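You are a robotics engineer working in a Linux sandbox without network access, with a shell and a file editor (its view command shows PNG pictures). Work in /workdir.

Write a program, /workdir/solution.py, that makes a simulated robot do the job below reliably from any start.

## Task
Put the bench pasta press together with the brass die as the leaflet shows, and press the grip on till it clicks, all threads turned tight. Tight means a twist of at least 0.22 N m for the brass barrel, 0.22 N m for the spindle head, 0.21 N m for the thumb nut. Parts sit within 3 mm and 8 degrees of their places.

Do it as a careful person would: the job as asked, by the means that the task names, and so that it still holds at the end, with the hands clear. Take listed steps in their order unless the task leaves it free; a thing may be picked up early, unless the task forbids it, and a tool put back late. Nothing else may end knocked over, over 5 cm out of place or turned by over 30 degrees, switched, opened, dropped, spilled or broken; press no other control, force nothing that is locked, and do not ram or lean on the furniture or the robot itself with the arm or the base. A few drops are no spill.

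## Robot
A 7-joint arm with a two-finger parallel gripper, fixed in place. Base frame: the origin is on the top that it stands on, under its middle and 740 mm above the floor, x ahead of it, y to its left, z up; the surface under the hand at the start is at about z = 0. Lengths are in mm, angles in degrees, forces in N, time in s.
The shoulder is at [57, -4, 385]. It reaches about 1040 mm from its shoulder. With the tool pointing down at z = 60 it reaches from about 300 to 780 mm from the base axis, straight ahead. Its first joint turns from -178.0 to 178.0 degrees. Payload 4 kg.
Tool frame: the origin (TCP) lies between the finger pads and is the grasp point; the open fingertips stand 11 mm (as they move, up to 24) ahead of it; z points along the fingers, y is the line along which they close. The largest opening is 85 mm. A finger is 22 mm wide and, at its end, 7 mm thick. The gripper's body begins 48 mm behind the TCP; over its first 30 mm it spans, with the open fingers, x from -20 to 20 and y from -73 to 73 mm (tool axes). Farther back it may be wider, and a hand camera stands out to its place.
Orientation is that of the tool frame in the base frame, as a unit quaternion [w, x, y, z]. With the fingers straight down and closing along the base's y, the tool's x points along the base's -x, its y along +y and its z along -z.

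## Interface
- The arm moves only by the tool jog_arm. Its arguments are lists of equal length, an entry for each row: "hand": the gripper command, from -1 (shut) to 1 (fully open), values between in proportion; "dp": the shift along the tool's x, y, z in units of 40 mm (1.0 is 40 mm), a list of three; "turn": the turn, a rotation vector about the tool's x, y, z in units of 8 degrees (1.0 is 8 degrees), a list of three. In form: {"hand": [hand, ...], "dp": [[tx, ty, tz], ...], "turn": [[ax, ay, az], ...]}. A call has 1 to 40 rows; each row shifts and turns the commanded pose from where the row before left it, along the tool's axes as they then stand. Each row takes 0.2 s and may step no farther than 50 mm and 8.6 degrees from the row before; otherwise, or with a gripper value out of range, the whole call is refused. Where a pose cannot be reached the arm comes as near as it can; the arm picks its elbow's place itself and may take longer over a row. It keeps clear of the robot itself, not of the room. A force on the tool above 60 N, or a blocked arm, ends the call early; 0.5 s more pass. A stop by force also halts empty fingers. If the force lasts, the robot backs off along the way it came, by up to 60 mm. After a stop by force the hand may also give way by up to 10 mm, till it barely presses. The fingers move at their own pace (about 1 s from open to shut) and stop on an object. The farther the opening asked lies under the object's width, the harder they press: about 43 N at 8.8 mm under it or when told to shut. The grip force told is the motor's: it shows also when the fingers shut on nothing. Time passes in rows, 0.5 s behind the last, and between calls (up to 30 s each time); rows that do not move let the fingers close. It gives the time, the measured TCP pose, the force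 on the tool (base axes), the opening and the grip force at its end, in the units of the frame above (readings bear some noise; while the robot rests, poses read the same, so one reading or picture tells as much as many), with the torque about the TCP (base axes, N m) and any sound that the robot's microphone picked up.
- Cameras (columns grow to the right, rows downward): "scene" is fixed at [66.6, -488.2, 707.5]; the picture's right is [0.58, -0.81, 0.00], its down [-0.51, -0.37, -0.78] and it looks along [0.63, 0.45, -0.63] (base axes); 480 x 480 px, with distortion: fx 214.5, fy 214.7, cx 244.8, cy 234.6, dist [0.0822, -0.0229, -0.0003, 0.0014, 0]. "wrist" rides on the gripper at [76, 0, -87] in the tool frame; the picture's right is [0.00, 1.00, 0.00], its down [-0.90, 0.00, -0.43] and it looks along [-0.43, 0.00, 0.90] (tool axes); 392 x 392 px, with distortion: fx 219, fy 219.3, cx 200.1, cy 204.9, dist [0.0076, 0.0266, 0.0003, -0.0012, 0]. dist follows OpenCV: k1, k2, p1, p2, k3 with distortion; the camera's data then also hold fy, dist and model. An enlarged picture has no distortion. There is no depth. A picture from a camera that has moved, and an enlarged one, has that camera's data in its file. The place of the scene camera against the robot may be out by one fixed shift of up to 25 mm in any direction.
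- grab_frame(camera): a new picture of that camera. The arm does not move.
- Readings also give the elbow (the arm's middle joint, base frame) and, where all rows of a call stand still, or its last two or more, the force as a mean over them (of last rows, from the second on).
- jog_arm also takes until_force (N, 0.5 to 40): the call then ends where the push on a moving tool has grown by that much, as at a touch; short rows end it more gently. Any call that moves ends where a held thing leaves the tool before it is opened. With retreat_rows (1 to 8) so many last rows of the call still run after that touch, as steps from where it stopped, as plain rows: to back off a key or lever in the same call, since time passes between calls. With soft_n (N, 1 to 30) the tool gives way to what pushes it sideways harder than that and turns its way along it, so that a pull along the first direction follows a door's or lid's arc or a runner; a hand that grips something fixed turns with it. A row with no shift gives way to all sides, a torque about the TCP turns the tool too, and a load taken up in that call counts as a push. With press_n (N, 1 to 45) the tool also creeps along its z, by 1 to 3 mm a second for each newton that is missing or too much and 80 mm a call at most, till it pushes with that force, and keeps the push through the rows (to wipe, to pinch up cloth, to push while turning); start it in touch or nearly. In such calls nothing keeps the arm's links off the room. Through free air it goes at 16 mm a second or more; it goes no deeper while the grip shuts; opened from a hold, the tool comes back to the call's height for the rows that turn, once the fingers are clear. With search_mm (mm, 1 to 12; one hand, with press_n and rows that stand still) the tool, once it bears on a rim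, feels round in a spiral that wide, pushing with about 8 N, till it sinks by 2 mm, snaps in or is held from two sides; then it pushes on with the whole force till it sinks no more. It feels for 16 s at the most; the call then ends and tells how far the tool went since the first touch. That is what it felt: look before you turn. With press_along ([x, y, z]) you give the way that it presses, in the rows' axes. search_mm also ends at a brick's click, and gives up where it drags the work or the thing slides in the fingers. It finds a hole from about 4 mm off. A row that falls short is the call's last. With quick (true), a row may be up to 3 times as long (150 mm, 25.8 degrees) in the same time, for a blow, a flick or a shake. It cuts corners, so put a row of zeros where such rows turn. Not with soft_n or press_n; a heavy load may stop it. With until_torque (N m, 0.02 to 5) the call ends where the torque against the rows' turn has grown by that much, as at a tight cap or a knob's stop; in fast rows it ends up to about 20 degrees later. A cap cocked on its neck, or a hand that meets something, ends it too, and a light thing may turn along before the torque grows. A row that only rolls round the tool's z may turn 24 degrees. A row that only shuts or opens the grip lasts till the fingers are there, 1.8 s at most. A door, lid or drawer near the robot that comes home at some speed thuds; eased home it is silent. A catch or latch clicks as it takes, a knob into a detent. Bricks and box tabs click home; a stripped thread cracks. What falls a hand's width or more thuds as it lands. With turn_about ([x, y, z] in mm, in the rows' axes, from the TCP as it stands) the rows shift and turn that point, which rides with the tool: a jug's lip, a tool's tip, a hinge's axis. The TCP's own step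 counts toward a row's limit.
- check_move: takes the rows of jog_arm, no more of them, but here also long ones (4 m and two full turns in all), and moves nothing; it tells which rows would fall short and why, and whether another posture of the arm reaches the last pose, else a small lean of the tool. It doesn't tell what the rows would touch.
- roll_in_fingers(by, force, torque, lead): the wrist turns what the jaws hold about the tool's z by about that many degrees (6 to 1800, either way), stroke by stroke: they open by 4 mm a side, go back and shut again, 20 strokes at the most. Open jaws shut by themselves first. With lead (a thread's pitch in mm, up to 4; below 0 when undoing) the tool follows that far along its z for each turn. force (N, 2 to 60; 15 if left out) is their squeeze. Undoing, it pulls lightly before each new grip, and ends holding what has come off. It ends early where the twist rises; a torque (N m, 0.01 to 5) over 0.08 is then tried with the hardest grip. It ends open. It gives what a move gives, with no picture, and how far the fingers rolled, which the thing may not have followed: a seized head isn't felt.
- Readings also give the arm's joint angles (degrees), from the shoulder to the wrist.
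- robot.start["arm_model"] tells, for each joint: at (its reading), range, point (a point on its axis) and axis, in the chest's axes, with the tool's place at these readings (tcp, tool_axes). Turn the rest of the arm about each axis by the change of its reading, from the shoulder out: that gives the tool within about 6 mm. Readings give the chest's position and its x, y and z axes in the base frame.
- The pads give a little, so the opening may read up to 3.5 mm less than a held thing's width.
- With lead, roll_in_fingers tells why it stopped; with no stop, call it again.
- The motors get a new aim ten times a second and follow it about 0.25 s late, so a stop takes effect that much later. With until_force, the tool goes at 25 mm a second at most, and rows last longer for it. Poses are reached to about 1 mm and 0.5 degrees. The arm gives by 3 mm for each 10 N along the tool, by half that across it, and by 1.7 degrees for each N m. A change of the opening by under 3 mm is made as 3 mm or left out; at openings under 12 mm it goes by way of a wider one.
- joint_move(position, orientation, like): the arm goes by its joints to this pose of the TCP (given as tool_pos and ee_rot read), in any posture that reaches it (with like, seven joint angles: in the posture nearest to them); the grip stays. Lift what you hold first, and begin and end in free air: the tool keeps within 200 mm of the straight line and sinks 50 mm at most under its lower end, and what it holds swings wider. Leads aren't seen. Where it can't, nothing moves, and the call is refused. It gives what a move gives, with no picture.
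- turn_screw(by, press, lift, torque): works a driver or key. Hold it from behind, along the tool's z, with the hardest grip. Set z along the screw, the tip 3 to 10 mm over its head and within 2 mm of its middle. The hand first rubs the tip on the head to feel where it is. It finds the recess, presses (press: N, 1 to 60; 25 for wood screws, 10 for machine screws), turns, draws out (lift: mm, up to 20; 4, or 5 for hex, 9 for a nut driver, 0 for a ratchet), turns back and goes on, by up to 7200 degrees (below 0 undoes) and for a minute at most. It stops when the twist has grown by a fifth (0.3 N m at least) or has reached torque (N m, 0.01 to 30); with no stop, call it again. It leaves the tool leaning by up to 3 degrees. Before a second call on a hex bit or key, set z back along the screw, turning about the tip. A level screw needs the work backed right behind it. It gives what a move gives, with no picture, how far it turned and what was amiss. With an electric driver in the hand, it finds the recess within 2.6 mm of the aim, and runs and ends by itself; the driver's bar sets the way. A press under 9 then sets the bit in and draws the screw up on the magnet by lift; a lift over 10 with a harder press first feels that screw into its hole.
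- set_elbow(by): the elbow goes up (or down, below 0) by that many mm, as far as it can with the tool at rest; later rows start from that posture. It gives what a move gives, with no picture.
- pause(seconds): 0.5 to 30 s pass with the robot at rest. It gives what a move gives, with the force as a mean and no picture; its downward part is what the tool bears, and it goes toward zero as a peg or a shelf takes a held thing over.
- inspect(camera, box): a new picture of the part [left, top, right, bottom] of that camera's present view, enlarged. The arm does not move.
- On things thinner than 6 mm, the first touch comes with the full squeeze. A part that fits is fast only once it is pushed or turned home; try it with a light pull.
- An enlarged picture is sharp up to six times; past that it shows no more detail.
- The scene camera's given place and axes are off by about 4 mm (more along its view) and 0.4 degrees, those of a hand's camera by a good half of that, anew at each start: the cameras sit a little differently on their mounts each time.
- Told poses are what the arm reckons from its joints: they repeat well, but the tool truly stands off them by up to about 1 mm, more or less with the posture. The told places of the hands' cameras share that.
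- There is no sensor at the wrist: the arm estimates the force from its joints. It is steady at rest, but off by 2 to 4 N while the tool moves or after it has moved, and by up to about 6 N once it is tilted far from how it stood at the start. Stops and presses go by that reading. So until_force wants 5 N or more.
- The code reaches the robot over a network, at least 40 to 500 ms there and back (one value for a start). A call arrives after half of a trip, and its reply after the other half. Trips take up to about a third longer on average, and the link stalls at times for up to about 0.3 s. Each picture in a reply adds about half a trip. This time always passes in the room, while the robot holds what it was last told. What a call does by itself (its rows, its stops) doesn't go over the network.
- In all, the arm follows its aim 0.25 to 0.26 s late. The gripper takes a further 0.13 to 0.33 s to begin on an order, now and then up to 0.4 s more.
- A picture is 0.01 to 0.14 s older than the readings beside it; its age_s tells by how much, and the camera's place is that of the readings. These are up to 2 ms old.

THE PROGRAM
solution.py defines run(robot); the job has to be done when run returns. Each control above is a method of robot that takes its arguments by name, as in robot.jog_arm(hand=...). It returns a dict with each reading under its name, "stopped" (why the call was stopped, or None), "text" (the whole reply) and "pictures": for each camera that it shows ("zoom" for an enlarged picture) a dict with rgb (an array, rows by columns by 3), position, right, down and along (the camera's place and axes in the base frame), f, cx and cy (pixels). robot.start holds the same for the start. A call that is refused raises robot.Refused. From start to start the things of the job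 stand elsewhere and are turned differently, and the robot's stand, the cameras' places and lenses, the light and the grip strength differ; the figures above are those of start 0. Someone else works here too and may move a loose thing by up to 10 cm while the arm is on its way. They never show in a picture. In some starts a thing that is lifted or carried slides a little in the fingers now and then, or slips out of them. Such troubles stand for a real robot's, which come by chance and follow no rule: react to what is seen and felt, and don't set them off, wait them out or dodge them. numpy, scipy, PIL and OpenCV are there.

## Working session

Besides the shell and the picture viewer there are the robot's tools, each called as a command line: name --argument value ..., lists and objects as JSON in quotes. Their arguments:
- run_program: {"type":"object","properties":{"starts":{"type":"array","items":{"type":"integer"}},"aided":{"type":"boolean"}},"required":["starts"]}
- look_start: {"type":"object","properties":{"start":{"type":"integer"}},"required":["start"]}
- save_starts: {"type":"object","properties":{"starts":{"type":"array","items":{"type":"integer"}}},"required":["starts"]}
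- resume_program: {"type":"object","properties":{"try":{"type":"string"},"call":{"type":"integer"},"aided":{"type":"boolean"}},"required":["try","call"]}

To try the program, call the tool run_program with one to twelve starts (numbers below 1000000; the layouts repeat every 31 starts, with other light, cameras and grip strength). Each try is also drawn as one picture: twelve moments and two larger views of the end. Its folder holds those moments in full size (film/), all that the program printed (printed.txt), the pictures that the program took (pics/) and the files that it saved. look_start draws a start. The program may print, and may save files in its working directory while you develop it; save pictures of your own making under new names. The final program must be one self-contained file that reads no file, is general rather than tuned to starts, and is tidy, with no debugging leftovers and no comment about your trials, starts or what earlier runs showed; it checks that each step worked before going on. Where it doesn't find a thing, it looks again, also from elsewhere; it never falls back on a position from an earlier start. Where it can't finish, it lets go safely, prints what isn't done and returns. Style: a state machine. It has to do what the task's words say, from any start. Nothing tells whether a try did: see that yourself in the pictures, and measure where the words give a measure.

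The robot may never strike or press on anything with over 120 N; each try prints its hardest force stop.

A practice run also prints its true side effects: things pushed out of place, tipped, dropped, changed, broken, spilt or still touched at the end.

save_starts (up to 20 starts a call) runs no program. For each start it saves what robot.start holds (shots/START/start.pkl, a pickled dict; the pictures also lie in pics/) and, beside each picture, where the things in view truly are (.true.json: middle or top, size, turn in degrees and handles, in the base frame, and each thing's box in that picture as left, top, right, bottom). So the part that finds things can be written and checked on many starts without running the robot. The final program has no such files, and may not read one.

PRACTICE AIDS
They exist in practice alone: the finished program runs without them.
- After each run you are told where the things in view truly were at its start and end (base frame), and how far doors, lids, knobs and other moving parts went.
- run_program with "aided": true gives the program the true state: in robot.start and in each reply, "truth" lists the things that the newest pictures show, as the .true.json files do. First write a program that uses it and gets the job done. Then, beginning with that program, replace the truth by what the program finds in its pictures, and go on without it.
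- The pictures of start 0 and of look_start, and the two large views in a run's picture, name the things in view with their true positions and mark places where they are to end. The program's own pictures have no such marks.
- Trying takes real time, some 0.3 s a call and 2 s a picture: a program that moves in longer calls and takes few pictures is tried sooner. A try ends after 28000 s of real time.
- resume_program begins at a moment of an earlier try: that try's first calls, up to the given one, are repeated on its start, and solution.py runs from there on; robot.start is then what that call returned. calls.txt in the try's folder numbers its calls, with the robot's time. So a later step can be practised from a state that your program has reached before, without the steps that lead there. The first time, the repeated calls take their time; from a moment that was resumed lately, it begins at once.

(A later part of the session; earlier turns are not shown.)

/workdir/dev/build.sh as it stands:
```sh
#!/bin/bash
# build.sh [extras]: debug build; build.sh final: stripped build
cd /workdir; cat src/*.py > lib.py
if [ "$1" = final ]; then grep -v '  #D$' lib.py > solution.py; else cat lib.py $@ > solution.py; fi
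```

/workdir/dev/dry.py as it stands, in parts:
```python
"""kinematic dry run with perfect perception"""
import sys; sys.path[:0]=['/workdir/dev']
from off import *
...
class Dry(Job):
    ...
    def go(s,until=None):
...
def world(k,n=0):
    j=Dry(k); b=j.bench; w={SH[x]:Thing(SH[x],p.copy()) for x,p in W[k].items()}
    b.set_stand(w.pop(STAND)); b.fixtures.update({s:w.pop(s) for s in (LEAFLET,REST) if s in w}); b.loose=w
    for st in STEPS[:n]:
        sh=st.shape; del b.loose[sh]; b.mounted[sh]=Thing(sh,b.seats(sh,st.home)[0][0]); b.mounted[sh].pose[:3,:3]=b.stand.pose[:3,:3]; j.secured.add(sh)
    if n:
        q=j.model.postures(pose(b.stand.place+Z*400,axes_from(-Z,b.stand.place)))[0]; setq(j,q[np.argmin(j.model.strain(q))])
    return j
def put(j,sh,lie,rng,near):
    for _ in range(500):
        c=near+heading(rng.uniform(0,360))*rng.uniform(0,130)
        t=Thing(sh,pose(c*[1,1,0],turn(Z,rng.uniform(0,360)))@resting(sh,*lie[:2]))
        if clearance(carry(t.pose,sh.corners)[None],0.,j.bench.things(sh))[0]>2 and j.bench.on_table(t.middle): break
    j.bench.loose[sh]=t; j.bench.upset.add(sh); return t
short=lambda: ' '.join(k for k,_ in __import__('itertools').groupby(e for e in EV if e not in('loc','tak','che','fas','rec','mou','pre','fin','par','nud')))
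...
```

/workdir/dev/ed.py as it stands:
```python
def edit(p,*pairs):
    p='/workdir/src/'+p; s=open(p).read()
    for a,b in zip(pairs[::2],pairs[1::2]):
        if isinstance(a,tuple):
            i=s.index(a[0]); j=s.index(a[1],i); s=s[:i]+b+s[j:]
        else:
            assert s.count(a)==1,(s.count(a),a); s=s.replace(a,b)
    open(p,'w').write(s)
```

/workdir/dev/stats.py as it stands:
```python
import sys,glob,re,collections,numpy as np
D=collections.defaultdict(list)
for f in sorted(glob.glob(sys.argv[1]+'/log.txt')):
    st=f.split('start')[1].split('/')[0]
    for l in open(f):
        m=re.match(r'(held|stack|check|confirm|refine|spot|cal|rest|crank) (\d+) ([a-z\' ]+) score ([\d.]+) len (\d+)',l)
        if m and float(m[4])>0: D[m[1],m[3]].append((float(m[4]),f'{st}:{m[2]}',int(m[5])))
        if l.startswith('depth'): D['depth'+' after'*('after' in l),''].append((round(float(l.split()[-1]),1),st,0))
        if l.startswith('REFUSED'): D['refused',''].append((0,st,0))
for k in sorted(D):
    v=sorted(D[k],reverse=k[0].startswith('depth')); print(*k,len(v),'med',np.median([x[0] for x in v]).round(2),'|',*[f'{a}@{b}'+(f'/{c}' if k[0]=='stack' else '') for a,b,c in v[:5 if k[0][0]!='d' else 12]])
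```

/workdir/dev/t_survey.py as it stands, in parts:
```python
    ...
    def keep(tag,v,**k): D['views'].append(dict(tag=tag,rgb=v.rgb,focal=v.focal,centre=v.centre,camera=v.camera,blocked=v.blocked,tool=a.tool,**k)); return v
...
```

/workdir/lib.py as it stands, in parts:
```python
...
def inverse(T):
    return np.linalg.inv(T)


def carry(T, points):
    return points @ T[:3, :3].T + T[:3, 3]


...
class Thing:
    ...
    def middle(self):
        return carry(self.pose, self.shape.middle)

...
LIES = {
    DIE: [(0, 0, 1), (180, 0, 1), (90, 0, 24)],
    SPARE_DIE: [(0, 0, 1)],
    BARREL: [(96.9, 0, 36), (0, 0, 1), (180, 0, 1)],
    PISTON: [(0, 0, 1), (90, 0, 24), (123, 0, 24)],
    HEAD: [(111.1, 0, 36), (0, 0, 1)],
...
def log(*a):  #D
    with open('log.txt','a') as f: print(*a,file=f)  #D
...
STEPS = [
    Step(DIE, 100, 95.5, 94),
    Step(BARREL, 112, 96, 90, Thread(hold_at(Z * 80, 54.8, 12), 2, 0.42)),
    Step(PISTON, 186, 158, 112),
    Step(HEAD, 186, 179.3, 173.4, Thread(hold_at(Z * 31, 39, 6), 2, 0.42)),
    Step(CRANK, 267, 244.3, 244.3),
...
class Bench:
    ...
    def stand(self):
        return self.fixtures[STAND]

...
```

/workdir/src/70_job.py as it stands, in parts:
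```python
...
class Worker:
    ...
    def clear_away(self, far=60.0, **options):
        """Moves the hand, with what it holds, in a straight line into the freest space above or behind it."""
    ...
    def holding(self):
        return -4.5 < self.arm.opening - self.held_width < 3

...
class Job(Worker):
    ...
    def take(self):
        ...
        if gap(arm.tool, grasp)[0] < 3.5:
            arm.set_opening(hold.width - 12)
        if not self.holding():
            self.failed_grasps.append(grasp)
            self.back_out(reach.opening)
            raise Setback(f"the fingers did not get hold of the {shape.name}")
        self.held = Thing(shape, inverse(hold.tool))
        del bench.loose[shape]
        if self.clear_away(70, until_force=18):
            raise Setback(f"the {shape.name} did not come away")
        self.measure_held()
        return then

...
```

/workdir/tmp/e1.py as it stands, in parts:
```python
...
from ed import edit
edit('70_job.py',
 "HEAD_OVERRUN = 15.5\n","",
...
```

```bash
cd /workdir; export OMP_NUM_THREADS=1 OPENBLAS_NUM_THREADS=1; (python dev/dry.py all 0 > tmp/d0.txt 2>&1 &  python dev/dry.py all 1 > tmp/d1.txt 2>&1; wait); cat tmp/d0.txt tmp/d1.txt | cut -c1-220
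```

```text
0 True [M2.0/10/10] [M5.2/15/100] [M2.5/40/40] [M5.1/18/100] [M1.8/0/0] [M1.6/0/0] [M2.4/6/80] 39
2 True [M1.9/10/10] [M2.1/27/70] [M2.6/10/10] [M2.1/51/60] [M2.5/15/15] [M1.6/0/0] [M2.3/6/80] 26
4 True [M1.8/0/0] [M2.4/31/70] [M2.6/10/10] [M2.2/51/60] [P3.5/0/0] >0 [M1.7/0/0] [M1.9/10/10] [M2.1/6/80] 29
6 True [M1.8/0/0] [M3.5/68/30] [M2.4/40/40] [M2.5/52/60] [M1.5/0/0] [M1.7/20/20] [M1.8/26/60] 26
8 True [M1.8/0/0] [M2.7/49/50] [M2.4/40/40] [P1.9/9/120] >111 [M2.6/51/60] [M1.7/0/0] [M1.6/0/0] [M1.6/26/60] 36
10 True [M2.1/0/0] [M1.9/27/70] [M2.8/40/40] [M3.6/26/90] [M1.2/0/0] [M1.6/0/0] [M1.6/46/40] 25
15 True [M2.1/10/10] [M1.8/27/70] [M2.6/0/0] [M3.2/21/90] [M1.9/0/0] [M1.6/0/0] [M3.3/4/90] 30
19 True [M1.9/10/10] [M2.0/37/60] [M2.8/40/40] [M2.9/35/80] [M1.2/0/0] [M1.5/10/10] [M1.6/46/40] 28
26 True [M2.1/10/10] [M1.9/37/60] [M2.4/40/40] [P1.9/1/110] >111 [M2.0/51/60] [M1.9/0/0] [M1.5/0/0] [M1.6/26/60] 35
13 True [M3.4/0/0] [M2.2/40/60] [M2.9/40/40] [M2.6/41/70] [M2.0/0/0] [M1.6/0/0] [M1.8/46/40] 33
16 True [M1.8/20/20] [M2.4/27/70] [M2.5/40/40] [M2.2/53/60] [M2.5/0/0] [M1.5/0/0] [M2.0/6/80] 27
21 True [M2.4/0/0] [M2.0/58/40] [M2.5/10/10] [P2.0/31/140] >111 [M2.5/41/70] [P3.5/20/20] >0 [M1.9/0/0] [M1.5/0/0] [M1.7/26/60] 42
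23 True [M2.1/10/10] [M1.9/31/70] [M2.6/10/10] [M2.3/41/70] [M2.2/0/0] [M1.7/0/0] [M2.7/4/90] 27
25 True [M2.0/10/10] [M3.7/68/30] [M2.8/40/40] [M2.3/51/60] [M1.5/0/0] [M1.6/0/0] [M2.8/4/90] 25
28 True [M1.9/10/10] [M2.1/40/60] [M2.6/10/10] [M2.3/44/70] [M1.5/0/0] [M2.5/4/90] 27
30 True [M1.8/0/0] [M2.0/27/70] [M2.4/40/40] [M2.6/63/50] [M1.8/0/0] [M1.6/20/20] [M1.8/46/40] 21
1 True [M1.8/10/10] [M3.3/15/100] [M2.5/40/40] [M2.7/31/80] [M1.3/0/0] [M1.6/0/0] [M2.6/16/80] 36
3 True [M2.0/0/0] [M3.6/3/100] [M2.8/10/10] [M3.0/35/80] [M1.3/0/0] [M1.5/0/0] [M1.6/26/60] 30
5 True [M1.8/10/10] [M2.4/17/80] [M3.1/40/40] [M2.6/44/70] [M1.8/0/0] [M2.0/20/20] [M1.9/26/60] 29
7 True [M2.0/20/20] [M2.9/17/90] [M2.4/0/0] [M2.4/51/60] [M2.3/0/0] [M2.0/30/30] [M1.7/26/60] 24
9 True [M1.9/0/0] [M2.2/57/40] [M2.8/40/40] [M3.4/26/90] [M1.9/9/15] [M2.8/50/50] [M2.5/16/80] 29
11 True [M2.1/10/10] [M1.8/37/60] [M2.5/10/10] [M3.4/22/90] [M1.6/0/0] [M1.9/20/20] [M2.0/26/60] 25
18 True [M1.7/0/0] [M2.3/23/80] [M2.5/40/40] [M2.8/31/80] [M2.6/0/0] [M1.9/0/0] [M2.7/6/80] 28
20 True [M2.3/20/20] [M2.1/27/70] [M2.5/40/40] [M2.2/51/60] [M1.9/0/0] [M1.7/0/0] [M1.7/26/60] 25
12 True [M1.7/0/0] [M2.8/16/90] [M2.6/40/40] [M2.2/51/60] [M1.5/0/0] [M2.0/20/20] [M2.2/16/70] 29
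14 True [M1.8/10/10] [M2.3/27/70] [M2.5/10/10] <(np.float64(-2.2), 40)> [M7.2/18/100] [M1.6/0/0] [M1.5/0/0] [M3.7/16/90] 38
17 True [M1.8/20/20] [M4.3/58/40] [M2.9/40/40] [M3.4/21/90] [P3.6/20/20] >0 [M2.1/0/0] [M1.5/0/0] [M2.2/6/80] 35
22 True [M1.7/0/0] [M1.8/37/60] [M2.6/10/10] [M3.4/61/50] [M1.6/0/0] [M2.1/30/30] [M3.3/14/100] 35
24 True [M2.2/20/20] [M2.4/17/80] [M2.9/40/40] [M3.4/63/50] [P3.7/20/20] >0 [M1.5/0/0] [M2.4/6/80] 31
27 True [M2.0/10/10] [M1.8/27/70] [M2.7/10/10] [M2.3/53/60] [M1.6/10/0] [M1.9/10/10] [M1.5/26/60] 23
29 True [M1.8/0/0] [M2.1/37/60] [M2.4/40/40] [P1.7/31/140] >111 [M2.4/41/70] [M1.6/9/15] [M1.5/0/0] [M1.6/46/40] 29
```

```bash
cd /workdir; sed -i 's/def put(j,sh,lie,rng,near):/def put(j,sh,lie,rng,near,far=130):/; s/rng.uniform(0,130)/rng.uniform(0,far)/' dev/dry.py; cat > dev/wide.py <<'E'
import sys; sys.path[:0]=['/workdir/dev']
from dry import *
seed=int(sys.argv[1]); rng=np.random.default_rng(seed)
for rep in range(int(sys.argv[2])):
    n=int(rng.choice(7,p=[.1,.2,.1,.25,.1,.1,.15])); st=STEPS[n]; L=LIES[st.shape]; lie=L[0] if rng.random()<.6 else L[rng.integers(len(L))]
    k=list(W)[rng.integers(len(W))]; t0=time.time(); j=world(k,n); j.PATIENCE=8
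    t=put(j,st.shape,lie,rng,j.bench.stand.place,520)
    ok=j.go(st.shape); builtins.print('OK' if ok else 'FAIL',seed,rep,st.shape.name,lie[:2],k,'stand',carry(inverse(j.bench.stand.pose),t.middle)[:2].round(),'base',t.middle[:2].round(),short()[:200],round(time.time()-t0),flush=True)
E
export OMP_NUM_THREADS=1 OPENBLAS_NUM_THREADS=1; (timeout 560 python dev/wide.py 1 80 > tmp/d0.txt 2>&1 &  timeout 560 python dev/wide.py 2 80 > tmp/d1.txt 2>&1; wait); cat tmp/d0.txt tmp/d1.txt | cut -c1-4 | sort | uniq -c;  cat tmp/d0.txt tmp/d1.txt | grep  'FAIL\|!\|Error' | cut -c1-280
```

```text
      9 FAIL
     59 OK 1
     43 OK 2
FAIL 1 10 thumb nut (0, 0) 8 stand [ 73. 324.] base [462. 625.] <None> !the thumb nut can't be reached <None> !the thumb nut can't be reached <None> !the thumb nut can't be reached <None> !the thumb nut can't be reached <None> !the thumb nut can't be reached <None 88
FAIL 1 12 brass die (180, 0) 19 stand [ 10. 400.] base [402. 649.] <None> !the brass die can't be reached <None> !the brass die can't be reached <None> !the brass die can't be reached <None> !the brass die can't be reached <None> !the brass die can't be reached <None 75
FAIL 1 16 brass barrel (96.9, 0) 14 stand [264. 296.] base [ 43. 884.] <None> !the brass barrel can't be reached <None> !the brass barrel can't be reached <None> !the brass barrel can't be reached <None> !the brass barrel can't be reached <None> !the brass barrel can't b 30
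FAIL 1 29 spindle head (0, 0) 14 stand [ 27. 395.] base [-194.  789.] <None> !the spindle head can't be reached <None> !the spindle head can't be reached <None> !the spindle head can't be reached <None> !the spindle head can't be reached <None> !the spindle head can't b 67
OK 1 51 spindle head (111.1, 0) 28 stand [ 13. -23.] base [304. 278.] [M2.3/63/50] !!lift-4 3
FAIL 2 6 brass barrel (96.9, 0) 20 stand [187. 313.] base [702.  94.] <(np.float64(0.4), 40)> <None> !the brass barrel can't be reached <None> !the brass barrel can't be reached <None> !the brass barrel can't be reached <None> !the brass barrel can't be reached <None> ! 46
FAIL 2 7 wooden grip (0, 0) 11 stand [ 53. 303.] base [ 553. -390.] <None> !the wooden grip can't be reached <None> !the wooden grip can't be reached <None> !the wooden grip can't be reached <None> !the wooden grip can't be reached <None> !the wooden grip can't be rea 52
FAIL 2 16 spindle head (111.1, 0) 19 stand [-11. 323.] base [381. 572.] <None> !the spindle head can't be reached <None> !the spindle head can't be reached <None> !the spindle head can't be reached <None> !the spindle head can't be reached <None> !the spindle head can't b 62
FAIL 2 24 crank arm (0, -90) 24 stand [-15.  31.] base [464.   3.] <None> !the crank arm can't be reached <None> !the crank arm can't be reached <None> !the crank arm can't be reached <None> !the crank arm can't be reached <None> !the crank arm can't be reached <None 108
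FAIL 2 30 brass barrel (96.9, 0) 30 stand [-391.  308.] base [ 898. -110.] <None> !the brass barrel can't be reached <None> !the brass barrel can't be reached <None> !the brass barrel can't be reached <None> !the brass barrel can't be reached <None> !the brass barrel can't b 74
```

```bash
cd /workdir; dev/build.sh; mkdir -p data/b035; cp -r src data/b035/src; df -h /workdir | tail -1; ls runs | tail -5
```

```text
/dev/vda        252G  4.7G   77G   6% /
034_start66
034_start67
034_start76
034_start83
034_start84
```

run_program --starts '[93,94,96,97,101,107,110,114,115,117,119,122]'

```text
start 93: the program ran to its end; ended at 1390 s after 432 calls; force stops 0; side effects: none; picture: runs/035_start93/film.png
truly, at the start (base frame, mm): brass die middle [373.0, -124.0, 9.0], turned -12.0 degrees; piston middle [317.0, 188.0, 21.0], turned -28.0 degrees; crank arm middle [700.0, -289.0, 14.0], turned 49.0 degrees; brass barrel middle [257.0, 31.0, 33.0], turned 158.0 degrees; spindle head middle [777.0, -35.0, 19.0], turned 13.0 degrees; thumb nut middle [520.0, -112.0, 10.0], turned 83.0 degrees; wooden grip middle [663.0, -211.0, 13.0], turned 138.0 degrees; crank rest middle [500.0, -196.0, 6.0], turned -45.0 degrees
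truly, at the end (base frame, mm): crank arm middle [456.0, -9.0, 258.0], turned -23.0 degrees; brass barrel middle [417.0, 7.0, 138.0], turned 124.0 degrees; spindle head middle [417.0, 7.0, 220.0], turned -23.0 degrees; thumb nut middle [417.0, 7.0, 264.0], turned 81.0 degrees; wooden grip middle [498.0, -27.0, 280.0], turned 104.0 degrees; leaflet middle [531.0, 257.0, 133.0], turned -29.0 degrees
103 43 TAKE the brass die did not come away
523 194 TAKE the spindle head did not come away
The press is together: its threads are tight and the grip has clicked on.

start 94: the program ran to its end; ended at 1219 s after 406 calls; force stops 0; side effects: none; picture: runs/035_start94/film.png
truly, at the start (base frame, mm): brass die middle [282.0, 270.0, 9.0], turned -134.0 degrees; piston middle [148.0, 403.0, 21.0], turned -80.0 degrees; crank arm middle [541.0, 183.0, 14.0], turned -12.0 degrees; brass barrel middle [354.0, 92.0, 33.0], turned -157.0 degrees; spindle head middle [495.0, 321.0, 19.0], turned 27.0 degrees; thumb nut middle [641.0, 144.0, 10.0], turned -93.0 degrees; wooden grip middle [750.0, 199.0, 13.0], turned 145.0 degrees; crank rest middle [608.0, 217.0, 6.0], turned 8.0 degrees
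truly, at the end (base frame, mm): crank arm middle [420.0, 271.0, 258.0], turned -45.0 degrees; brass barrel middle [390.0, 300.0, 138.0], turned -41.0 degrees; spindle head middle [390.0, 300.0, 220.0], turned -44.0 degrees; thumb nut middle [390.0, 300.0, 264.0], turned -111.0 degrees; wooden grip middle [453.0, 238.0, 280.0], turned -103.0 degrees
146 68 TAKE the brass barrel did not come away
The press is together: its threads are tight and the grip has clicked on.

start 96: the program ran to its end; ended at 1202 s after 454 calls; force stops 0; side effects: none; picture: runs/035_start96/film.png
truly, at the start (base frame, mm): brass die middle [287.0, 303.0, 9.0], turned -22.0 degrees; piston middle [119.0, 325.0, 21.0], turned -11.0 degrees; crank arm middle [759.0, 104.0, 14.0], turned -63.0 degrees; brass barrel middle [470.0, 208.0, 33.0], turned 127.0 degrees; spindle head middle [555.0, 392.0, 19.0], turned 122.0 degrees; thumb nut middle [609.0, 319.0, 10.0], turned -60.0 degrees; wooden grip middle [681.0, 292.0, 13.0], turned -46.0 degrees; crank rest middle [642.0, 165.0, 6.0], turned 0.0 degrees
truly, at the end (base frame, mm): crank arm middle [482.0, 251.0, 258.0], turned 1.0 degrees; brass barrel middle [440.0, 250.0, 138.0], turned -74.0 degrees; spindle head middle [440.0, 250.0, 220.0], turned -89.0 degrees; thumb nut middle [440.0, 250.0, 264.0], turned -108.0 degrees; wooden grip middle [528.0, 251.0, 280.0], turned -59.0 degrees; crank rest middle [642.0, 165.0, 6.0], turned 0.0 degrees
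366 151 MOUNT the arm was stopped on its way: the held thing left the tool; the commanded pose is now the measured one
434 184 TAKE the piston did not come away
The press is together: its threads are tight and the grip has clicked on.

start 97: the program ran to its end; ended at 1245 s after 424 calls; force stops 0; side effects: none; picture: runs/035_start97/film.png
truly, at the start (base frame, mm): brass die middle [471.0, -283.0, 9.0], turned -79.0 degrees; piston middle [319.0, 273.0, 21.0], turned 58.0 degrees; crank arm middle [574.0, 52.0, 14.0], turned 140.0 degrees; brass barrel middle [253.0, 171.0, 33.0], turned 142.0 degrees; spindle head middle [633.0, -144.0, 19.0], turned -44.0 degrees; thumb nut middle [375.0, -47.0, 10.0], turned 77.0 degrees; wooden grip middle [684.0, -227.0, 13.0], turned -139.0 degrees; crank rest middle [571.0, -266.0, 6.0], turned -45.0 degrees; leaflet middle [669.0, 191.0, 133.0], turned -42.0 degrees
truly, at the end (base frame, mm): crank arm middle [510.0, -99.0, 258.0], turned -59.0 degrees; brass barrel middle [488.0, -64.0, 138.0], turned -104.0 degrees; spindle head middle [488.0, -64.0, 220.0], turned 31.0 degrees; thumb nut middle [488.0, -64.0, 264.0], turned 69.0 degrees; wooden grip middle [533.0, -139.0, 280.0], turned -114.0 degrees; crank rest middle [571.0, -266.0, 6.0], turned -45.0 degrees
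434 167 TAKE the spindle head did not come away
732 269 TAKE the fingers did not get hold of the crank arm
The press is together: its threads are tight and the grip has clicked on.

start 101: the program ran to its end; ended at 1196 s after 386 calls; force stops 0; side effects: none; picture: runs/035_start101/film.png
truly, at the start (base frame, mm): brass die middle [177.0, 427.0, 9.0], turned 11.0 degrees; piston middle [222.0, 321.0, 21.0], turned 41.0 degrees; crank arm middle [535.0, 444.0, 14.0], turned 149.0 degrees; brass barrel middle [372.0, 227.0, 33.0], turned -12.0 degrees; spindle head middle [763.0, 221.0, 19.0], turned -36.0 degrees; thumb nut middle [518.0, 287.0, 10.0], turned 113.0 degrees; wooden grip middle [524.0, 49.0, 13.0], turned -96.0 degrees; crank rest middle [592.0, 215.0, 6.0], turned 0.0 degrees
truly, at the end (base frame, mm): crank arm middle [427.0, 320.0, 258.0], turned 28.0 degrees; brass barrel middle [390.0, 300.0, 138.0], turned 169.0 degrees; spindle head middle [390.0, 300.0, 220.0], turned 29.0 degrees; thumb nut middle [390.0, 300.0, 264.0], turned 122.0 degrees; wooden grip middle [468.0, 341.0, 280.0], turned -60.0 degrees
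The press is together: its threads are tight and the grip has clicked on.

start 107: the program ran to its end; ended at 1290 s after 427 calls; force stops 0; side effects: none; picture: runs/035_start107/film.png
truly, at the start (base frame, mm): brass die middle [93.0, 331.0, 9.0], turned -113.0 degrees; piston middle [-109.0, 458.0, 21.0], turned -127.0 degrees; crank arm middle [244.0, 435.0, 14.0], turned 47.0 degrees; brass barrel middle [-43.0, 366.0, 33.0], turned 167.0 degrees; spindle head middle [116.0, 490.0, 19.0], turned 86.0 degrees; thumb nut middle [336.0, 610.0, 10.0], turned 26.0 degrees; wooden grip middle [409.0, 719.0, 13.0], turned -171.0 degrees; crank rest middle [267.0, 571.0, 6.0], turned 45.0 degrees
truly, at the end (base frame, mm): crank arm middle [94.0, 517.0, 258.0], turned 44.0 degrees; brass barrel middle [64.0, 488.0, 138.0], turned 0.0 degrees; spindle head middle [64.0, 488.0, 220.0], turned -46.0 degrees; thumb nut middle [64.0, 488.0, 264.0], turned 8.0 degrees; wooden grip middle [127.0, 549.0, 280.0], turned -45.0 degrees; crank rest middle [267.0, 571.0, 6.0], turned 45.0 degrees
The press is together: its threads are tight and the grip has clicked on.

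start 110: the program ran to its end; ended at 1222 s after 452 calls; force stops 0; side effects: none; picture: runs/035_start110/film.png
truly, at the start (base frame, mm): brass die middle [312.0, 124.0, 9.0], turned 124.0 degrees; piston middle [343.0, -32.0, 21.0], turned -152.0 degrees; crank arm middle [496.0, -176.0, 14.0], turned -122.0 degrees; brass barrel middle [256.0, -75.0, 33.0], turned 125.0 degrees; spindle head middle [661.0, -274.0, 19.0], turned 37.0 degrees; thumb nut middle [543.0, -219.0, 10.0], turned 140.0 degrees; wooden grip middle [367.0, -358.0, 13.0], turned -63.0 degrees; crank rest middle [500.0, -337.0, 6.0], turned -45.0 degrees
truly, at the end (base frame, mm): crank arm middle [457.0, -147.0, 258.0], turned -18.0 degrees; brass barrel middle [417.0, -134.0, 138.0], turned 61.0 degrees; spindle head middle [417.0, -134.0, 220.0], turned -108.0 degrees; thumb nut middle [417.0, -134.0, 264.0], turned 161.0 degrees; wooden grip middle [501.0, -162.0, 280.0], turned -155.0 degrees; leaflet middle [630.0, -8.0, 133.0], turned -50.0 degrees
371 144 TAKE the piston did not come away
The press is together: its threads are tight and the grip has clicked on.

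start 114: the program ran to its end; ended at 1435 s after 530 calls; force stops 0; side effects: none; picture: runs/035_start114/film.png
truly, at the start (base frame, mm): brass die middle [393.0, -65.0, 9.0], turned 158.0 degrees; piston middle [430.0, 101.0, 21.0], turned 45.0 degrees; crank arm middle [686.0, -413.0, 14.0], turned -149.0 degrees; brass barrel middle [224.0, -146.0, 33.0], turned -143.0 degrees; spindle head middle [565.0, -107.0, 19.0], turned 58.0 degrees; thumb nut middle [663.0, -312.0, 10.0], turned 43.0 degrees; wooden grip middle [459.0, -309.0, 13.0], turned 91.0 degrees
truly, at the end (base frame, mm): crank arm middle [498.0, -104.0, 258.0], turned -77.0 degrees; brass barrel middle [488.0, -64.0, 138.0], turned 86.0 degrees; spindle head middle [488.0, -64.0, 220.0], turned -76.0 degrees; thumb nut middle [488.0, -64.0, 264.0], turned -1.0 degrees; wooden grip middle [508.0, -149.0, 280.0], turned 118.0 degrees; crank rest middle [571.0, -266.0, 6.0], turned -45.0 degrees
791 290 MOUNT the arm was stopped on its way: the held thing left the tool; the commanded pose is now the measured one
916 350 TAKE the crank arm did not come away
The press is together: its threads are tight and the grip has clicked on.

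start 115: the program ran to its end; ended at 1213 s after 371 calls; force stops 0; side effects: none; picture: runs/035_start115/film.png
truly, at the start (base frame, mm): brass die middle [548.0, 106.0, 9.0], turned -90.0 degrees; piston middle [-13.0, 477.0, 21.0], turned 144.0 degrees; crank arm middle [554.0, 396.0, 14.0], turned 46.0 degrees; brass barrel middle [387.0, 157.0, 33.0], turned 2.0 degrees; spindle head middle [344.0, 270.0, 19.0], turned -77.0 degrees; thumb nut middle [434.0, 258.0, 10.0], turned 22.0 degrees; wooden grip middle [501.0, 233.0, 13.0], turned -68.0 degrees; leaflet middle [310.0, 590.0, 133.0], turned -3.0 degrees; blue die middle [120.0, 210.0, 9.0], turned 0.0 degrees
truly, at the end (base frame, mm): crank arm middle [431.0, 291.0, 258.0], turned -12.0 degrees; brass barrel middle [390.0, 300.0, 138.0], turned 135.0 degrees; spindle head middle [390.0, 300.0, 220.0], turned 169.0 degrees; thumb nut middle [390.0, 300.0, 264.0], turned -2.0 degrees; wooden grip middle [476.0, 282.0, 280.0], turned -72.0 degrees; crank rest middle [592.0, 215.0, 6.0], turned 0.0 degrees
381 124 TAKE the piston has been moved
The press is together: its threads are tight and the grip has clicked on.

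start 117: the program ran to its end; ended at 1329 s after 474 calls; force stops 0; side effects: none; picture: runs/035_start117/film.png
truly, at the start (base frame, mm): brass die middle [271.0, -138.0, 9.0], turned 131.0 degrees; piston middle [229.0, 180.0, 21.0], turned -62.0 degrees; crank arm middle [566.0, -37.0, 14.0], turned -134.0 degrees; brass barrel middle [423.0, 93.0, 33.0], turned -99.0 degrees; spindle head middle [386.0, -68.0, 19.0], turned 131.0 degrees; thumb nut middle [583.0, -297.0, 10.0], turned 82.0 degrees; wooden grip middle [561.0, -403.0, 13.0], turned 148.0 degrees; leaflet middle [573.0, 249.0, 133.0], turned -44.0 degrees; crank rest middle [535.0, -231.0, 6.0], turned -45.0 degrees
truly, at the end (base frame, mm): crank arm middle [483.0, -57.0, 258.0], turned -43.0 degrees; brass barrel middle [453.0, -28.0, 138.0], turned 105.0 degrees; spindle head middle [453.0, -28.0, 220.0], turned -133.0 degrees; thumb nut middle [453.0, -28.0, 264.0], turned 71.0 degrees; wooden grip middle [517.0, -88.0, 280.0], turned -99.0 degrees; crank rest middle [535.0, -231.0, 6.0], turned -45.0 degrees
114 48 MOUNT the arm was stopped on its way: the held thing left the tool; the commanded pose is now the measured one
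783 297 TAKE the crank arm did not come away
The press is together: its threads are tight and the grip has clicked on.

start 119: the program ran to its end; ended at 1134 s after 394 calls; force stops 0; side effects: none; picture: runs/035_start119/film.png
truly, at the start (base frame, mm): brass die middle [382.0, 140.0, 9.0], turned -9.0 degrees; piston middle [195.0, 358.0, 21.0], turned -57.0 degrees; crank arm middle [670.0, 94.0, 14.0], turned 179.0 degrees; brass barrel middle [230.0, 174.0, 33.0], turned -33.0 degrees; spindle head middle [732.0, 290.0, 19.0], turned 10.0 degrees; thumb nut middle [571.0, 271.0, 10.0], turned -22.0 degrees; wooden grip middle [486.0, 292.0, 13.0], turned -99.0 degrees; crank rest middle [542.0, 165.0, 6.0], turned 0.0 degrees
truly, at the end (base frame, mm): crank arm middle [380.0, 261.0, 258.0], turned 15.0 degrees; brass barrel middle [340.0, 250.0, 138.0], turned 119.0 degrees; spindle head middle [340.0, 250.0, 220.0], turned 105.0 degrees; thumb nut middle [340.0, 250.0, 264.0], turned -31.0 degrees; wooden grip middle [425.0, 273.0, 280.0], turned -61.0 degrees
The press is together: its threads are tight and the grip has clicked on.

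start 122: the simulator could not run this start; take another
```

```bash
cd /workdir; cat > dev/keep.sh <<'E'
#!/bin/bash
# keep.sh NNN
cd /workdir; for d in runs/$1_*; do n=$(basename $d); mkdir -p data/b$1/$n; cp -r $d/dbg $d/log.txt $d/printed.txt $d/calls.txt $d/film.png data/b$1/$n/ 2>/dev/null; done
E
chmod +x dev/keep.sh; dev/keep.sh 035; ls runs/035_start122; tail -3 runs/035_start122/log.txt | cut -c1-200; for f in data/b035/035*/log.txt; do grep -B4 'SETBACK.*\(come away\|get hold\)' $f | cut -c1-210 | sed "s/; the commanded.*//"; done
```

```text
>> 141 jog_arm {} 1 363.0 [373.8, -23.2, 85.0] [1.4, -0.5, 0.2] 0.03 40.0 [3, 59, 0, 93, 8, 67, 6] {}
>> 142 jog_arm {'until_force': 10} 8 365.3 [350.4, -29.3, 55.6] [0.6, -0.2, 1.7] 0.08 40.0 [3, 62, 1, 97, 8, 61, 6] {}
>> 143 jog_arm {} 3 367.1 [350.5, -29.2, 55.6] [0.6, 0.1, 1.6] 0.11 17.6 [3, 62, 1, 97, 8, 61, 6] {}
>> 144 jog_arm {'until_force': 18} 6 370.7 [350.2, -29.3, 126.1] [0.9, -1.4, -1.4] -0.15 6.5 [3, 53, 0, 99, 8, 68, 7] {'stopped': 'stopped in row 6: the held thing left the tool
SETBACK the piston did not come away
>> 347 jog_arm {} 1 910.0 [304.7, -218.9, 65.4] [-0.4, -2.0, 1.1] -0.07 46.4 [-59, 48, -24, 129, 71, 19, 62] {}
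>> 348 jog_arm {'until_force': 10} 8 912.3 [304.5, -219.0, 26.7] [-2.2, -0.2, -0.3] 0.03 46.4 [-50, 52, -11, 128, 89, 9, 44] {}
>> 349 jog_arm {} 3 914.2 [305.3, -218.8, 27.2] [-0.7, 1.9, 0.4] -0.06 23.9 [-51, 52, -12, 128, 86, 9, 47] {}
>> 350 jog_arm {'until_force': 18} 6 916.1 [305.0, -219.7, 61.4] [-1.2, -1.3, -1.0] -0.11 12.5 [-58, 48, -21, 129, 70, 16, 64] {'stopped': 'stopped in row 3: the held thing left the tool
SETBACK the crank arm did not come away
>> 294 jog_arm {} 1 774.7 [412.2, -307.4, 64.9] [-1.4, 0.0, 0.7] -0.1 46.1 [-57, 54, -24, 102, 37, 33, 55] {}
>> 295 jog_arm {'until_force': 10} 8 777.1 [412.6, -307.0, 26.8] [-0.4, -0.5, 0.4] -0.17 46.1 [-55, 58, -21, 101, 39, 28, 53] {}
>> 296 jog_arm {} 3 779.2 [412.5, -307.0, 27.1] [-0.3, -0.5, 0.7] -0.17 24.0 [-55, 58, -21, 101, 39, 28, 53] {}
>> 297 jog_arm {'until_force': 18} 6 782.7 [411.6, -307.9, 97.3] [-0.2, 0.4, 1.2] -0.15 12.0 [-58, 50, -26, 102, 35, 37, 57] {'stopped': 'stopped in row 6: the held thing left the tool
SETBACK the crank arm did not come away
>> 40 jog_arm {} 1 96.1 [378.4, -127.6, 63.0] [1.3, -0.5, 0.9] -0.07 75.3 [-42, 52, -27, 116, 38, 32, 137] {}
>> 41 jog_arm {'until_force': 10} 8 98.8 [373.0, -124.4, 25.5] [1.2, -1.9, 0.5] -0.26 75.3 [-39, 56, -22, 116, 42, 26, 133] {}
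>> 42 jog_arm {} 3 101.2 [373.2, -124.4, 26.0] [2.2, -1.9, 0.4] -0.23 52.9 [-39, 56, -22, 116, 42, 26, 133] {}
>> 43 jog_arm {'until_force': 18} 6 103.3 [372.8, -124.6, 55.6] [0.1, -1.3, -0.7] -0.2 41.3 [-41, 52, -26, 117, 40, 30, 135] {'stopped': 'stopped in row 3: the held thing left the tool
SETBACK the brass die did not come away
--
>> 191 jog_arm {} 1 514.5 [744.2, -33.0, 71.1] [0.1, 0.3, 0.7] -0.25 85.3 [7, 83, 18, 20, -1, 85, 14] {}
>> 192 jog_arm {'until_force': 10} 8 517.1 [739.0, -44.1, 34.1] [1.5, 1.9, 0.1] -0.34 85.3 [6, 84, 18, 24, -1, 80, 14] {}
>> 193 jog_arm {} 3 519.6 [738.9, -43.9, 34.1] [0.9, 2.3, -0.5] -0.33 64.0 [7, 84, 18, 24, -1, 80, 14] {}
>> 194 jog_arm {'until_force': 18} 6 523.3 [739.5, -44.0, 99.1] [1.0, 1.3, 0.3] -0.26 51.3 [7, 79, 17, 26, -1, 84, 15] {'stopped': 'stopped in row 6: the held thing left the tool
SETBACK the spindle head did not come away
>> 65 jog_arm {} 1 140.1 [364.5, 81.5, 81.5] [0.6, -1.5, 1.0] 0.14 78.0 [9, 44, 9, 125, -44, 28, 66] {}
>> 66 jog_arm {'until_force': 10} 8 142.4 [358.2, 90.3, 45.0] [0.6, -1.3, 1.0] -0.08 78.0 [6, 50, 3, 126, -49, 20, 70] {}
>> 67 jog_arm {} 3 144.4 [358.3, 90.2, 45.3] [0.7, -1.3, 0.8] -0.02 53.9 [6, 50, 3, 126, -49, 20, 70] {}
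>> 68 jog_arm {'until_force': 18} 6 146.5 [358.2, 90.5, 80.7] [1.0, -0.9, 0.3] -0.17 43.2 [9, 44, 7, 126, -45, 26, 65] {'stopped': 'stopped in row 4: the held thing left the tool
SETBACK the brass barrel did not come away
>> 181 jog_arm {} 1 426.6 [242.9, 355.6, 85.4] [1.7, -1.1, 0.9] -0.1 39.9 [85, 58, 0, 95, 35, 59, 23] {}
>> 182 jog_arm {'until_force': 10} 8 428.9 [260.9, 337.3, 55.5] [1.8, -2.0, -0.4] -0.11 39.9 [84, 61, 2, 98, 37, 54, 21] {}
>> 183 jog_arm {} 3 430.9 [260.8, 337.5, 55.7] [1.9, -2.1, -0.2] -0.12 17.5 [84, 61, 2, 98, 37, 54, 21] {}
>> 184 jog_arm {'until_force': 18} 6 434.0 [260.9, 337.7, 120.5] [1.6, -1.2, -1.0] -0.26 6.1 [83, 53, 0, 100, 36, 60, 25] {'stopped': 'stopped in row 6: the held thing left the tool
SETBACK the piston did not come away
>> 164 jog_arm {} 1 426.1 [619.2, -171.3, 56.9] [0.0, 1.4, 0.2] 0.11 61.2 [-41, 74, -1, 67, -53, 68, -40] {}
>> 165 jog_arm {'until_force': 10} 8 428.5 [632.2, -143.6, 32.6] [-0.3, -0.1, 0.7] 0.06 61.2 [-39, 77, -2, 68, -55, 65, -39] {}
>> 166 jog_arm {} 3 430.7 [632.5, -144.0, 33.2] [0.4, -0.6, 0.5] 0.09 38.5 [-39, 77, -2, 68, -55, 65, -39] {}
>> 167 jog_arm {'until_force': 18} 6 433.8 [633.2, -143.9, 95.3] [-1.3, 1.0, -0.4] -0.17 27.2 [-38, 70, -2, 71, -54, 67, -42] {'stopped': 'stopped in row 6: the held thing left the tool
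SETBACK the spindle head did not come away
--
>> 266 jog_arm {'until_force': 10} 8 726.4 [538.0, 81.5, 38.5] [-1.3, 0.2, 0.4] 0.22 30.5 [9, 55, -1, 99, 2, 27, 39] {}
>> 267 jog_arm {} 3 728.4 [537.9, 81.5, 38.3] [-1.2, 0.2, 0.5] 0.22 0.0 [9, 55, -1, 99, 2, 27, 39] {}
>> 268 jog_arm {} 3 730.4 [537.9, 81.5, 38.3] [-1.2, 0.2, 0.5] 0.22 30.0 [9, 55, -1, 99, 2, 27, 39] {}
>> 269 jog_arm {} 3 731.8 [538.1, 81.2, 93.5] [-0.2, 1.0, -1.1] -0.02 30.0 [8, 48, -2, 99, 2, 33, 39] {}
SETBACK the fingers did not get hold of the crank armls: cannot access 'runs/035_start122': No such file or directory
tail: cannot open 'runs/035_start122/log.txt' for reading: No such file or directory
```

```bash
cd /workdir; grep -v '^>>' data/b035/035_start97/log.txt | cut -c1-200 | sed -n '/===== LOCATE 4/,/===== CHECK 5/p' | grep -v '^spot\|REFUSED'; grep -h 'push\|plan PARK' data/b035/*/log.txt; python dev/stats.py 'data/b035/*' | grep '^check\|^refine\|^depth\|^cal'; ls data/b035/035_start97/dbg | grep '^2[56].*jpg'
```

```text
===== LOCATE 4 t 699.8 call 253
rest? [([623.0, 61.0], 0.23, 511), ([587.0, 14.0], 0.34, 363), ([590.0, -83.0], 0.04, 248)]
refine 259 crank arm score 0.93 len 1191 [573.6  52.6  14. ] 0
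refine 261 crank arm score 0.93 len 1191 [573.6  52.6  14. ] 0
===== TAKE 4 t 711.1 call 261
plan PARK 3.5 w 8 open 30.0 lean 0 pitch 0 [88.   0.  38.3] 3.0 0.0
confirm 264 crank arm score 0.95 len 580 [-0.1 -0.9 -0.9] [ 0.  -0.5  0. ] 0.94
SETBACK the fingers did not get hold of the crank arm
===== RECOVER 4 t 731.8 call 269
===== LOCATE 4 t 734.6 call 270
rest? [([528.0, 26.0], 0.36, 296), ([588.0, 6.0], 0.41, 372), ([534.0, 9.0], 0.12, 241)]
refine 275 crank arm score 0.82 len 1194 [624.2  19.6  14. ] 0
refine 277 crank arm score 0.82 len 1194 [624.2  19.6  14. ] 0
===== TAKE 4 t 742.3 call 277
plan MOUNT 2.9 w 24 open 35.0 lean 0 pitch 0 [18.   0.  26.9] 0.9 0.0
confirm 280 crank arm score 0.91 len 517 [-0.1 -0.1 -0.3] [-0.  -0.2  0. ] 0.91
held 285 crank arm score 0.92 len 318 ([0.92, 0.93, 0.93, 0.92, 0.93], 5) [1.  0.6] [655.7  -8.1  69.6]
===== MOUNT 4 t 764.0 call 285
held 289 crank arm score 0.92 len 301 ([0.92, 0.92, 0.92, 0.92, 0.92], 5) [1.3 0.2] [486.6 -63.4 278.4]
stack 289 spindle head score 0.74 len 705 [ 0.  -0.   0.1]
off 1.4 0.2
depth -0.6588617084827888
held 292 crank arm score 0.9 len 304 ([0.89, 0.9, 0.89, 0.89, 0.89], 5) [0.4 0.3] [488.  -63.1 243.7]
===== CHECK 5 t 786.8 call 294
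plan PARK 1.8 w 64.8 open 85.0 lean 1 pitch 110 [5.1 0.  4.7] 1.0 0.2
push (np.float64(-2.2), array([ 32.5, -56.3,   0. ]), 40)
plan PARK 3.6 w 8 open 30.0 lean 20 pitch 20 [88.   6.6 40.2] 3.0 0.0
plan PARK 2.0 w 64.8 open 85.0 lean 31 pitch 140 [ 3.4 -0.9 -2.6] 1.0 0.2
plan PARK 3.5 w 8 open 30.0 lean 20 pitch 20 [88.  -6.6 40.2] 3.0 0.0
plan PARK 3.3 w 24 open 46.0 lean 40 pitch 150 [ 20.    0.  -12.3] 1.4 0.0
plan PARK 3.3 w 8 open 30.0 lean 20 pitch 20 [88.   6.6 40.2] 3.0 0.0
plan PARK 1.9 w 64.8 open 85.0 lean 1 pitch 110 [0.4 0.  6.4] 1.0 0.2
plan PARK 3.5 w 8 open 30.0 lean 0 pitch 0 [88.   0.  38.3] 3.0 0.0
cal stand 11 med 0.66 | 0.6@110:17 0.6@93:12 0.62@115:12 0.63@101:12 0.66@107:17
check brass barrel 25 med 0.84 | 0.75@101:81 0.78@110:150 0.78@93:111 0.78@93:149 0.79@94:120
check brass die 12 med 0.9 | 0.86@117:84 0.87@101:53 0.87@115:54 0.89@110:57 0.89@96:54
check crank arm 11 med 0.88 | 0.78@107:269 0.82@93:305 0.83@117:339 0.85@101:261 0.85@115:241
check piston 13 med 0.6 | 0.51@101:145 0.51@94:181 0.54@93:178 0.58@110:189 0.58@97:149
check spindle head 25 med 0.78 | 0.68@93:237 0.7@93:277 0.73@107:212 0.74@101:234 0.75@107:238
check thumb nut 22 med 0.92 | 0.79@93:333 0.81@107:345 0.81@115:273 0.84@97:328 0.86@114:482
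check wooden grip 22 med 0.88 | 0.67@93:409 0.76@93:428 0.79@115:355 0.8@119:373 0.8@119:393
depth  77 med -0.2 | 14.0@115 3.0@101 2.0@110 1.5@97 1.3@96 1.1@93 1.0@107 1.0@101 0.9@97 0.9@119 0.9@115 0.9@110
depth after  2 med -1.7 | -1.3@101 -2.1@115
refine brass barrel 24 med 0.76 | 0.6@93:84 0.6@93:86 0.67@94:92 0.67@94:94 0.71@110:64
refine brass die 26 med 0.83 | 0.52@115:33 0.52@115:35 0.68@93:33 0.68@93:35 0.72@97:32
refine crank arm 38 med 0.83 | 0.73@93:285 0.73@93:287 0.79@107:246 0.79@107:248 0.8@96:303
refine piston 30 med 0.81 | 0.58@115:129 0.58@115:131 0.7@101:123 0.7@101:125 0.71@107:146
refine spindle head 34 med 0.63 | 0.46@93:184 0.46@93:186 0.47@93:215 0.47@93:217 0.53@107:188
refine thumb nut 22 med 0.77 | 0.62@115:249 0.62@115:251 0.66@93:311 0.66@93:314 0.67@110:317
refine wooden grip 22 med 0.81 | 0.73@115:326 0.73@115:328 0.73@94:359 0.73@94:361 0.74@110:407
252_check.jpg
253_stack.jpg
257_spot.jpg
259_refine.jpg
261_refine.jpg
264_confirm.jpg
```

```bash
cd /workdir; cat > tmp/e2.py <<'E'
import sys; sys.path[:0]=['/workdir/dev']
from ed import edit
edit('70_job.py',
 "        if self.clear_away(70, until_force=18):\n","        if self.clear_away(70, until_force=18) and self.holding():\n")
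E
python tmp/e2.py; cat dev/build.sh; dev/build.sh final; wc solution.py; python -m pyflakes solution.py 2>&1 | head; awk 'length>130' solution.py | wc -l; grep -n '#' solution.py | cut -c1-170; grep -oh "'heard': '[^']*'" data/b03[45]/*/log.txt | sort | uniq -c; cat src/10_shapes.py
```

```text
#!/bin/bash
# build.sh [extras]: debug build; build.sh final: stripped build
cd /workdir; cat src/*.py > lib.py
if [ "$1" = final ]; then grep -v '  #D$' lib.py > solution.py; else cat lib.py $@ > solution.py; fi
  2183  13044 105880 solution.py
python3.13: No module named pyflakes
5
19:# ---------------------------------------------------------------- poses
91:# ---------------------------------------------------------------- solids
287:# ---------------------------------------------------------------- the kit
288:# Each part's z points up as it is mounted, from its underside.
325:# ---------------------------------------------------------------- measuring in pictures
471:# ---------------------------------------------------------------- finding things on the table
505:# Ranges of brightness, of green over red and of blue over green, all against the table.
607:# The ways that each part can lie, as (tilt, roll, number of turns to try); the usual way comes first.
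749:# ---------------------------------------------------------------- the arm as a model
842:# ---------------------------------------------------------------- the room that the arm needs
1004:# ---------------------------------------------------------------- the arm itself
1186:# ---------------------------------------------------------------- planning grasps
1280:# For each round part: the stretches that the pads can bear on, the height of its centre of weight, and its weight in N.
1467:# ---------------------------------------------------------------- the steps of the leaflet, and what is on the bench
1578:# ---------------------------------------------------------------- moving, looking and handling
1592:    # ---- moving
1652:    # ---- looking
1711:    # ---- handling
1773:# ---------------------------------------------------------------- the job
     22 'heard': 'snap'
      6 'heard': 'thud'
      1 'heard': 'thud, thud'
# ---------------------------------------------------------------- solids

class Lathe:
    """A solid of revolution; its profile runs anticlockwise through (radius, height) corners."""

    CELL = 0.25
    hollow = False

    def __init__(self, profile, x=0.0, groove=None):
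        self.profile, self.groove = np.array(profile, float), groove
        self.origin = np.array([x, 0.0, 0.0])
        self.steps = np.roll(self.profile, -1, 0) - self.profile
        self.normals = unit(self.steps[:, ::-1] * [1, -1])
        self.low = np.array([0.0, self.profile[:, 1].min() - 2])
        self.high = self.profile.max(0) + 2
        self.table = self._distance_table()

    def _distance_table(self):
        ranges = [np.arange(a, b + self.CELL, self.CELL) for a, b in zip(self.low, self.high)]
        grid = np.stack(np.meshgrid(*ranges, indexing="ij"), -1)
        nearest = np.full(grid.shape[:2], np.inf)
        inside = np.zeros(grid.shape[:2], bool)
        for corner, step in zip(self.profile, self.steps):
            if corner[0] == 0 and step[0] == 0:
                continue
            offset = grid - corner
            share = np.clip(offset @ step / (step @ step), 0, 1)
            nearest = np.minimum(nearest, np.linalg.norm(offset - share[..., None] * step, axis=-1))
            if step[1]:
                level = (offset[..., 1] >= 0) != (offset[..., 1] >= step[1])
                inside ^= level & (offset[..., 0] < offset[..., 1] * step[0] / step[1])
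        return np.where(inside, -nearest, nearest)

    def distance(self, points):
        r = np.hypot(points[..., 0] - self.origin[0], points[..., 1])
        z = points[..., 2]
        r_in, z_in = np.minimum(r, self.high[0]), np.clip(z, self.low[1], self.high[1])
        near = self.table[(r_in / self.CELL + 0.5).astype(int), ((z_in - self.low[1]) / self.CELL + 0.5).astype(int)]
        beyond = np.hypot(r - r_in, z - z_in)
        return np.where(beyond > 0, np.hypot(near - 2, beyond + 2), near)

    def edges(self, eye, spacing):
        """Points and tangents of the rims and flanks that may show from the eye."""
        eye = eye - self.origin
        far, side = math.hypot(eye[0], eye[1]) + 1e-6, math.atan2(eye[1], eye[0])
        rows = []
        for corner, step, normal, before in zip(self.profile, self.steps, self.normals, np.roll(self.normals, 1, 0)):
            r, z = corner
            if r > 0:
                angles = 2 * np.pi * spread_over(2 * np.pi * r, spacing)
                sight = np.column_stack([far * np.cos(angles - side) - r, np.full(len(angles), eye[2] - z)])
                front, front_before = sight @ normal > 0, sight @ before > 0
                shown = front | front_before if normal @ before < 0.8 else front != front_before
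                rows += [(a, r, z, 0, 1, 0) for a in angles[shown]]
            length = math.hypot(*step)
            if normal[0] > 0.1 and length > spacing / 2:
                graze = (r - normal[1] * (eye[2] - z) / normal[0]) / far
                if abs(graze) < 1:
                    rows += [(side + sign * math.acos(graze), r + s * step[0], z + s * step[1], step[0], 0, step[1])
                             for sign in (-1, 1) for s in spread_over(length, spacing)]
        if self.groove:
            r, z = self.groove
            angles = 2 * np.pi * spread_over(2 * np.pi * r, spacing)
            rows += [(a, r, z + 0.4 * (-1) ** k, 0, 1, 0) for k, a in enumerate(angles) if far * math.cos(a - side) > 1.2 * r]
        angle, r, z, outward, around, upward = np.reshape(rows, (-1, 6)).T
        c, s = np.cos(angle), np.sin(angle)
        tangents = np.column_stack([outward * c - around * s, outward * s + around * c, upward])
        return np.column_stack([r * c, r * s, z]) + self.origin, unit(tangents)

    def hulls(self):
        """Sets of points whose convex hulls together cover the solid."""
        ring = np.array([heading(a) for a in range(0, 360, 20)])
        return [np.vstack([ring * r + Z * z for r, z in (corner, corner + step)]) + self.origin
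                for corner, step in zip(self.profile, self.steps) if step[1] > 0]


class Block:
    """A box between two corners; a hollow one is cut out of the solids before it."""

    def __init__(self, low, high, hollow=False):
        self.middle = (np.array(low, float) + high) / 2
        self.half = np.abs(np.array(high, float) - low) / 2
        self.hollow = hollow

    def distance(self, points):
        x, y, z = (np.abs(points[..., k] - self.middle[k]) - self.half[k] for k in range(3))
        outside = np.sqrt(np.maximum(x, 0) ** 2 + np.maximum(y, 0) ** 2 + np.maximum(z, 0) ** 2)
        return outside + np.minimum(np.maximum(np.maximum(x, y), z), 0)

    def edges(self, eye, spacing):
        points, tangents = [], []
        for k in range(3):
            along = 2 * spread_over(2 * self.half[k], spacing) - 1
            for signs in ((0, 1, 1), (0, 1, -1), (0, -1, 1), (0, -1, -1)):
                corner = np.roll(signs, k)
                if self.hollow or np.any((eye - self.middle) * corner > self.half):
                    points.append(self.middle + self.half * (corner + np.outer(along, np.eye(3)[k])))
                    tangents.append(np.tile(np.eye(3)[k], (len(along), 1)))
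        return np.vstack(points), np.vstack(tangents)

    def hulls(self):
        return [self.middle + self.half * (2 * np.array(list(np.ndindex(2, 2, 2))) - 1)]


class Link:
    """A bar with round ends between two (y, z) pivots; it serves for masks alone."""

    hollow = False

    def __init__(self, first, second, half_width, radius):
        ring = np.array([heading(a)[:2] * radius for a in range(0, 360, 30)])
        self.points = np.array([(x, *p) for x in (-half_width, half_width) for end in (first, second) for p in ring + end])

    def hulls(self):
        return [self.points]


class Shape:
    """The solids of one kind of thing, in its own frame, with its colour."""

    def __init__(self, name, colour, *solids):
        self.name, self.colour, self.solids = name, colour, solids
        self.hulls = [hull for solid in solids if not solid.hollow for hull in solid.hulls()]
        self.corners = np.vstack(self.hulls)
        self.middle = (self.corners.min(0) + self.corners.max(0)) / 2
        self.height = self.corners[:, 2].max()
        self.radius = np.linalg.norm(self.corners - self.middle, axis=1).max()

    def distance(self, points):
        result = np.inf
        for solid in self.solids:
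            d = solid.distance(points)
            result = np.maximum(result, -d) if solid.hollow else np.minimum(result, d)
        return result


@dataclass(eq=False)
class Thing:
    """A shape at a pose."""

    shape: Shape
    pose: np.ndarray

    @property
    def place(self):
        return self.pose[:3, 3]

    @property
    def axis(self):
        return self.pose[:3, 2]

    @property
    def middle(self):
        return carry(self.pose, self.shape.middle)

    def moved(self, motion):
        return Thing(self.shape, motion @ self.pose)

    def distance(self, points, within=0.0):
        """Distances to the surface; those over `within` may come out too small."""
        offset = points - self.middle
        result = np.sqrt(np.einsum("...i,...i", offset, offset)) - self.shape.radius
        near = result < within
        result[near] = self.shape.distance(carry(inverse(self.pose), points[near]))
        return result


def in_sight(points, eye, things, step=2.5):
    """Which of some points none of the things hides from the eye."""
    seen = np.ones(len(points), bool)
    sights = unit(eye - points)
    for thing in things:
        along = ((thing.middle - points) * sights).sum(1)
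        aside = np.linalg.norm(thing.middle - points - along[:, None] * sights, axis=1)
        near = seen & (aside < thing.shape.radius) & (along > -thing.shape.radius)
        if near.any():
            far = min(along[near].max() + thing.shape.radius, np.linalg.norm(eye - points[near], axis=1).min())
            steps = np.append([0.8, 1.6], np.arange(max(3, along[near].min() - thing.shape.radius), far, step))
            seen[near] = thing.distance(points[near, None] + sights[near, None] * steps[:, None]).min(1) > -0.25
    return seen


def outline(things, eye, spacing, hiders=()):
    """Points and tangents of the edges of some things that neither they nor the hiders keep from the eye."""
    points, tangents = [], []
    for thing in things:
        local_eye = carry(inverse(thing.pose), eye)
        for solid in thing.shape.solids:
            p, t = solid.edges(local_eye, spacing)
            points.append(carry(thing.pose, p))
            tangents.append(t @ thing.pose[:3, :3].T)
    points, tangents = np.vstack(points), np.vstack(tangents)
    seen = in_sight(points, eye, [*things, *hiders], max(2.5, spacing / 2))
    return points[seen], tangents[seen]
```

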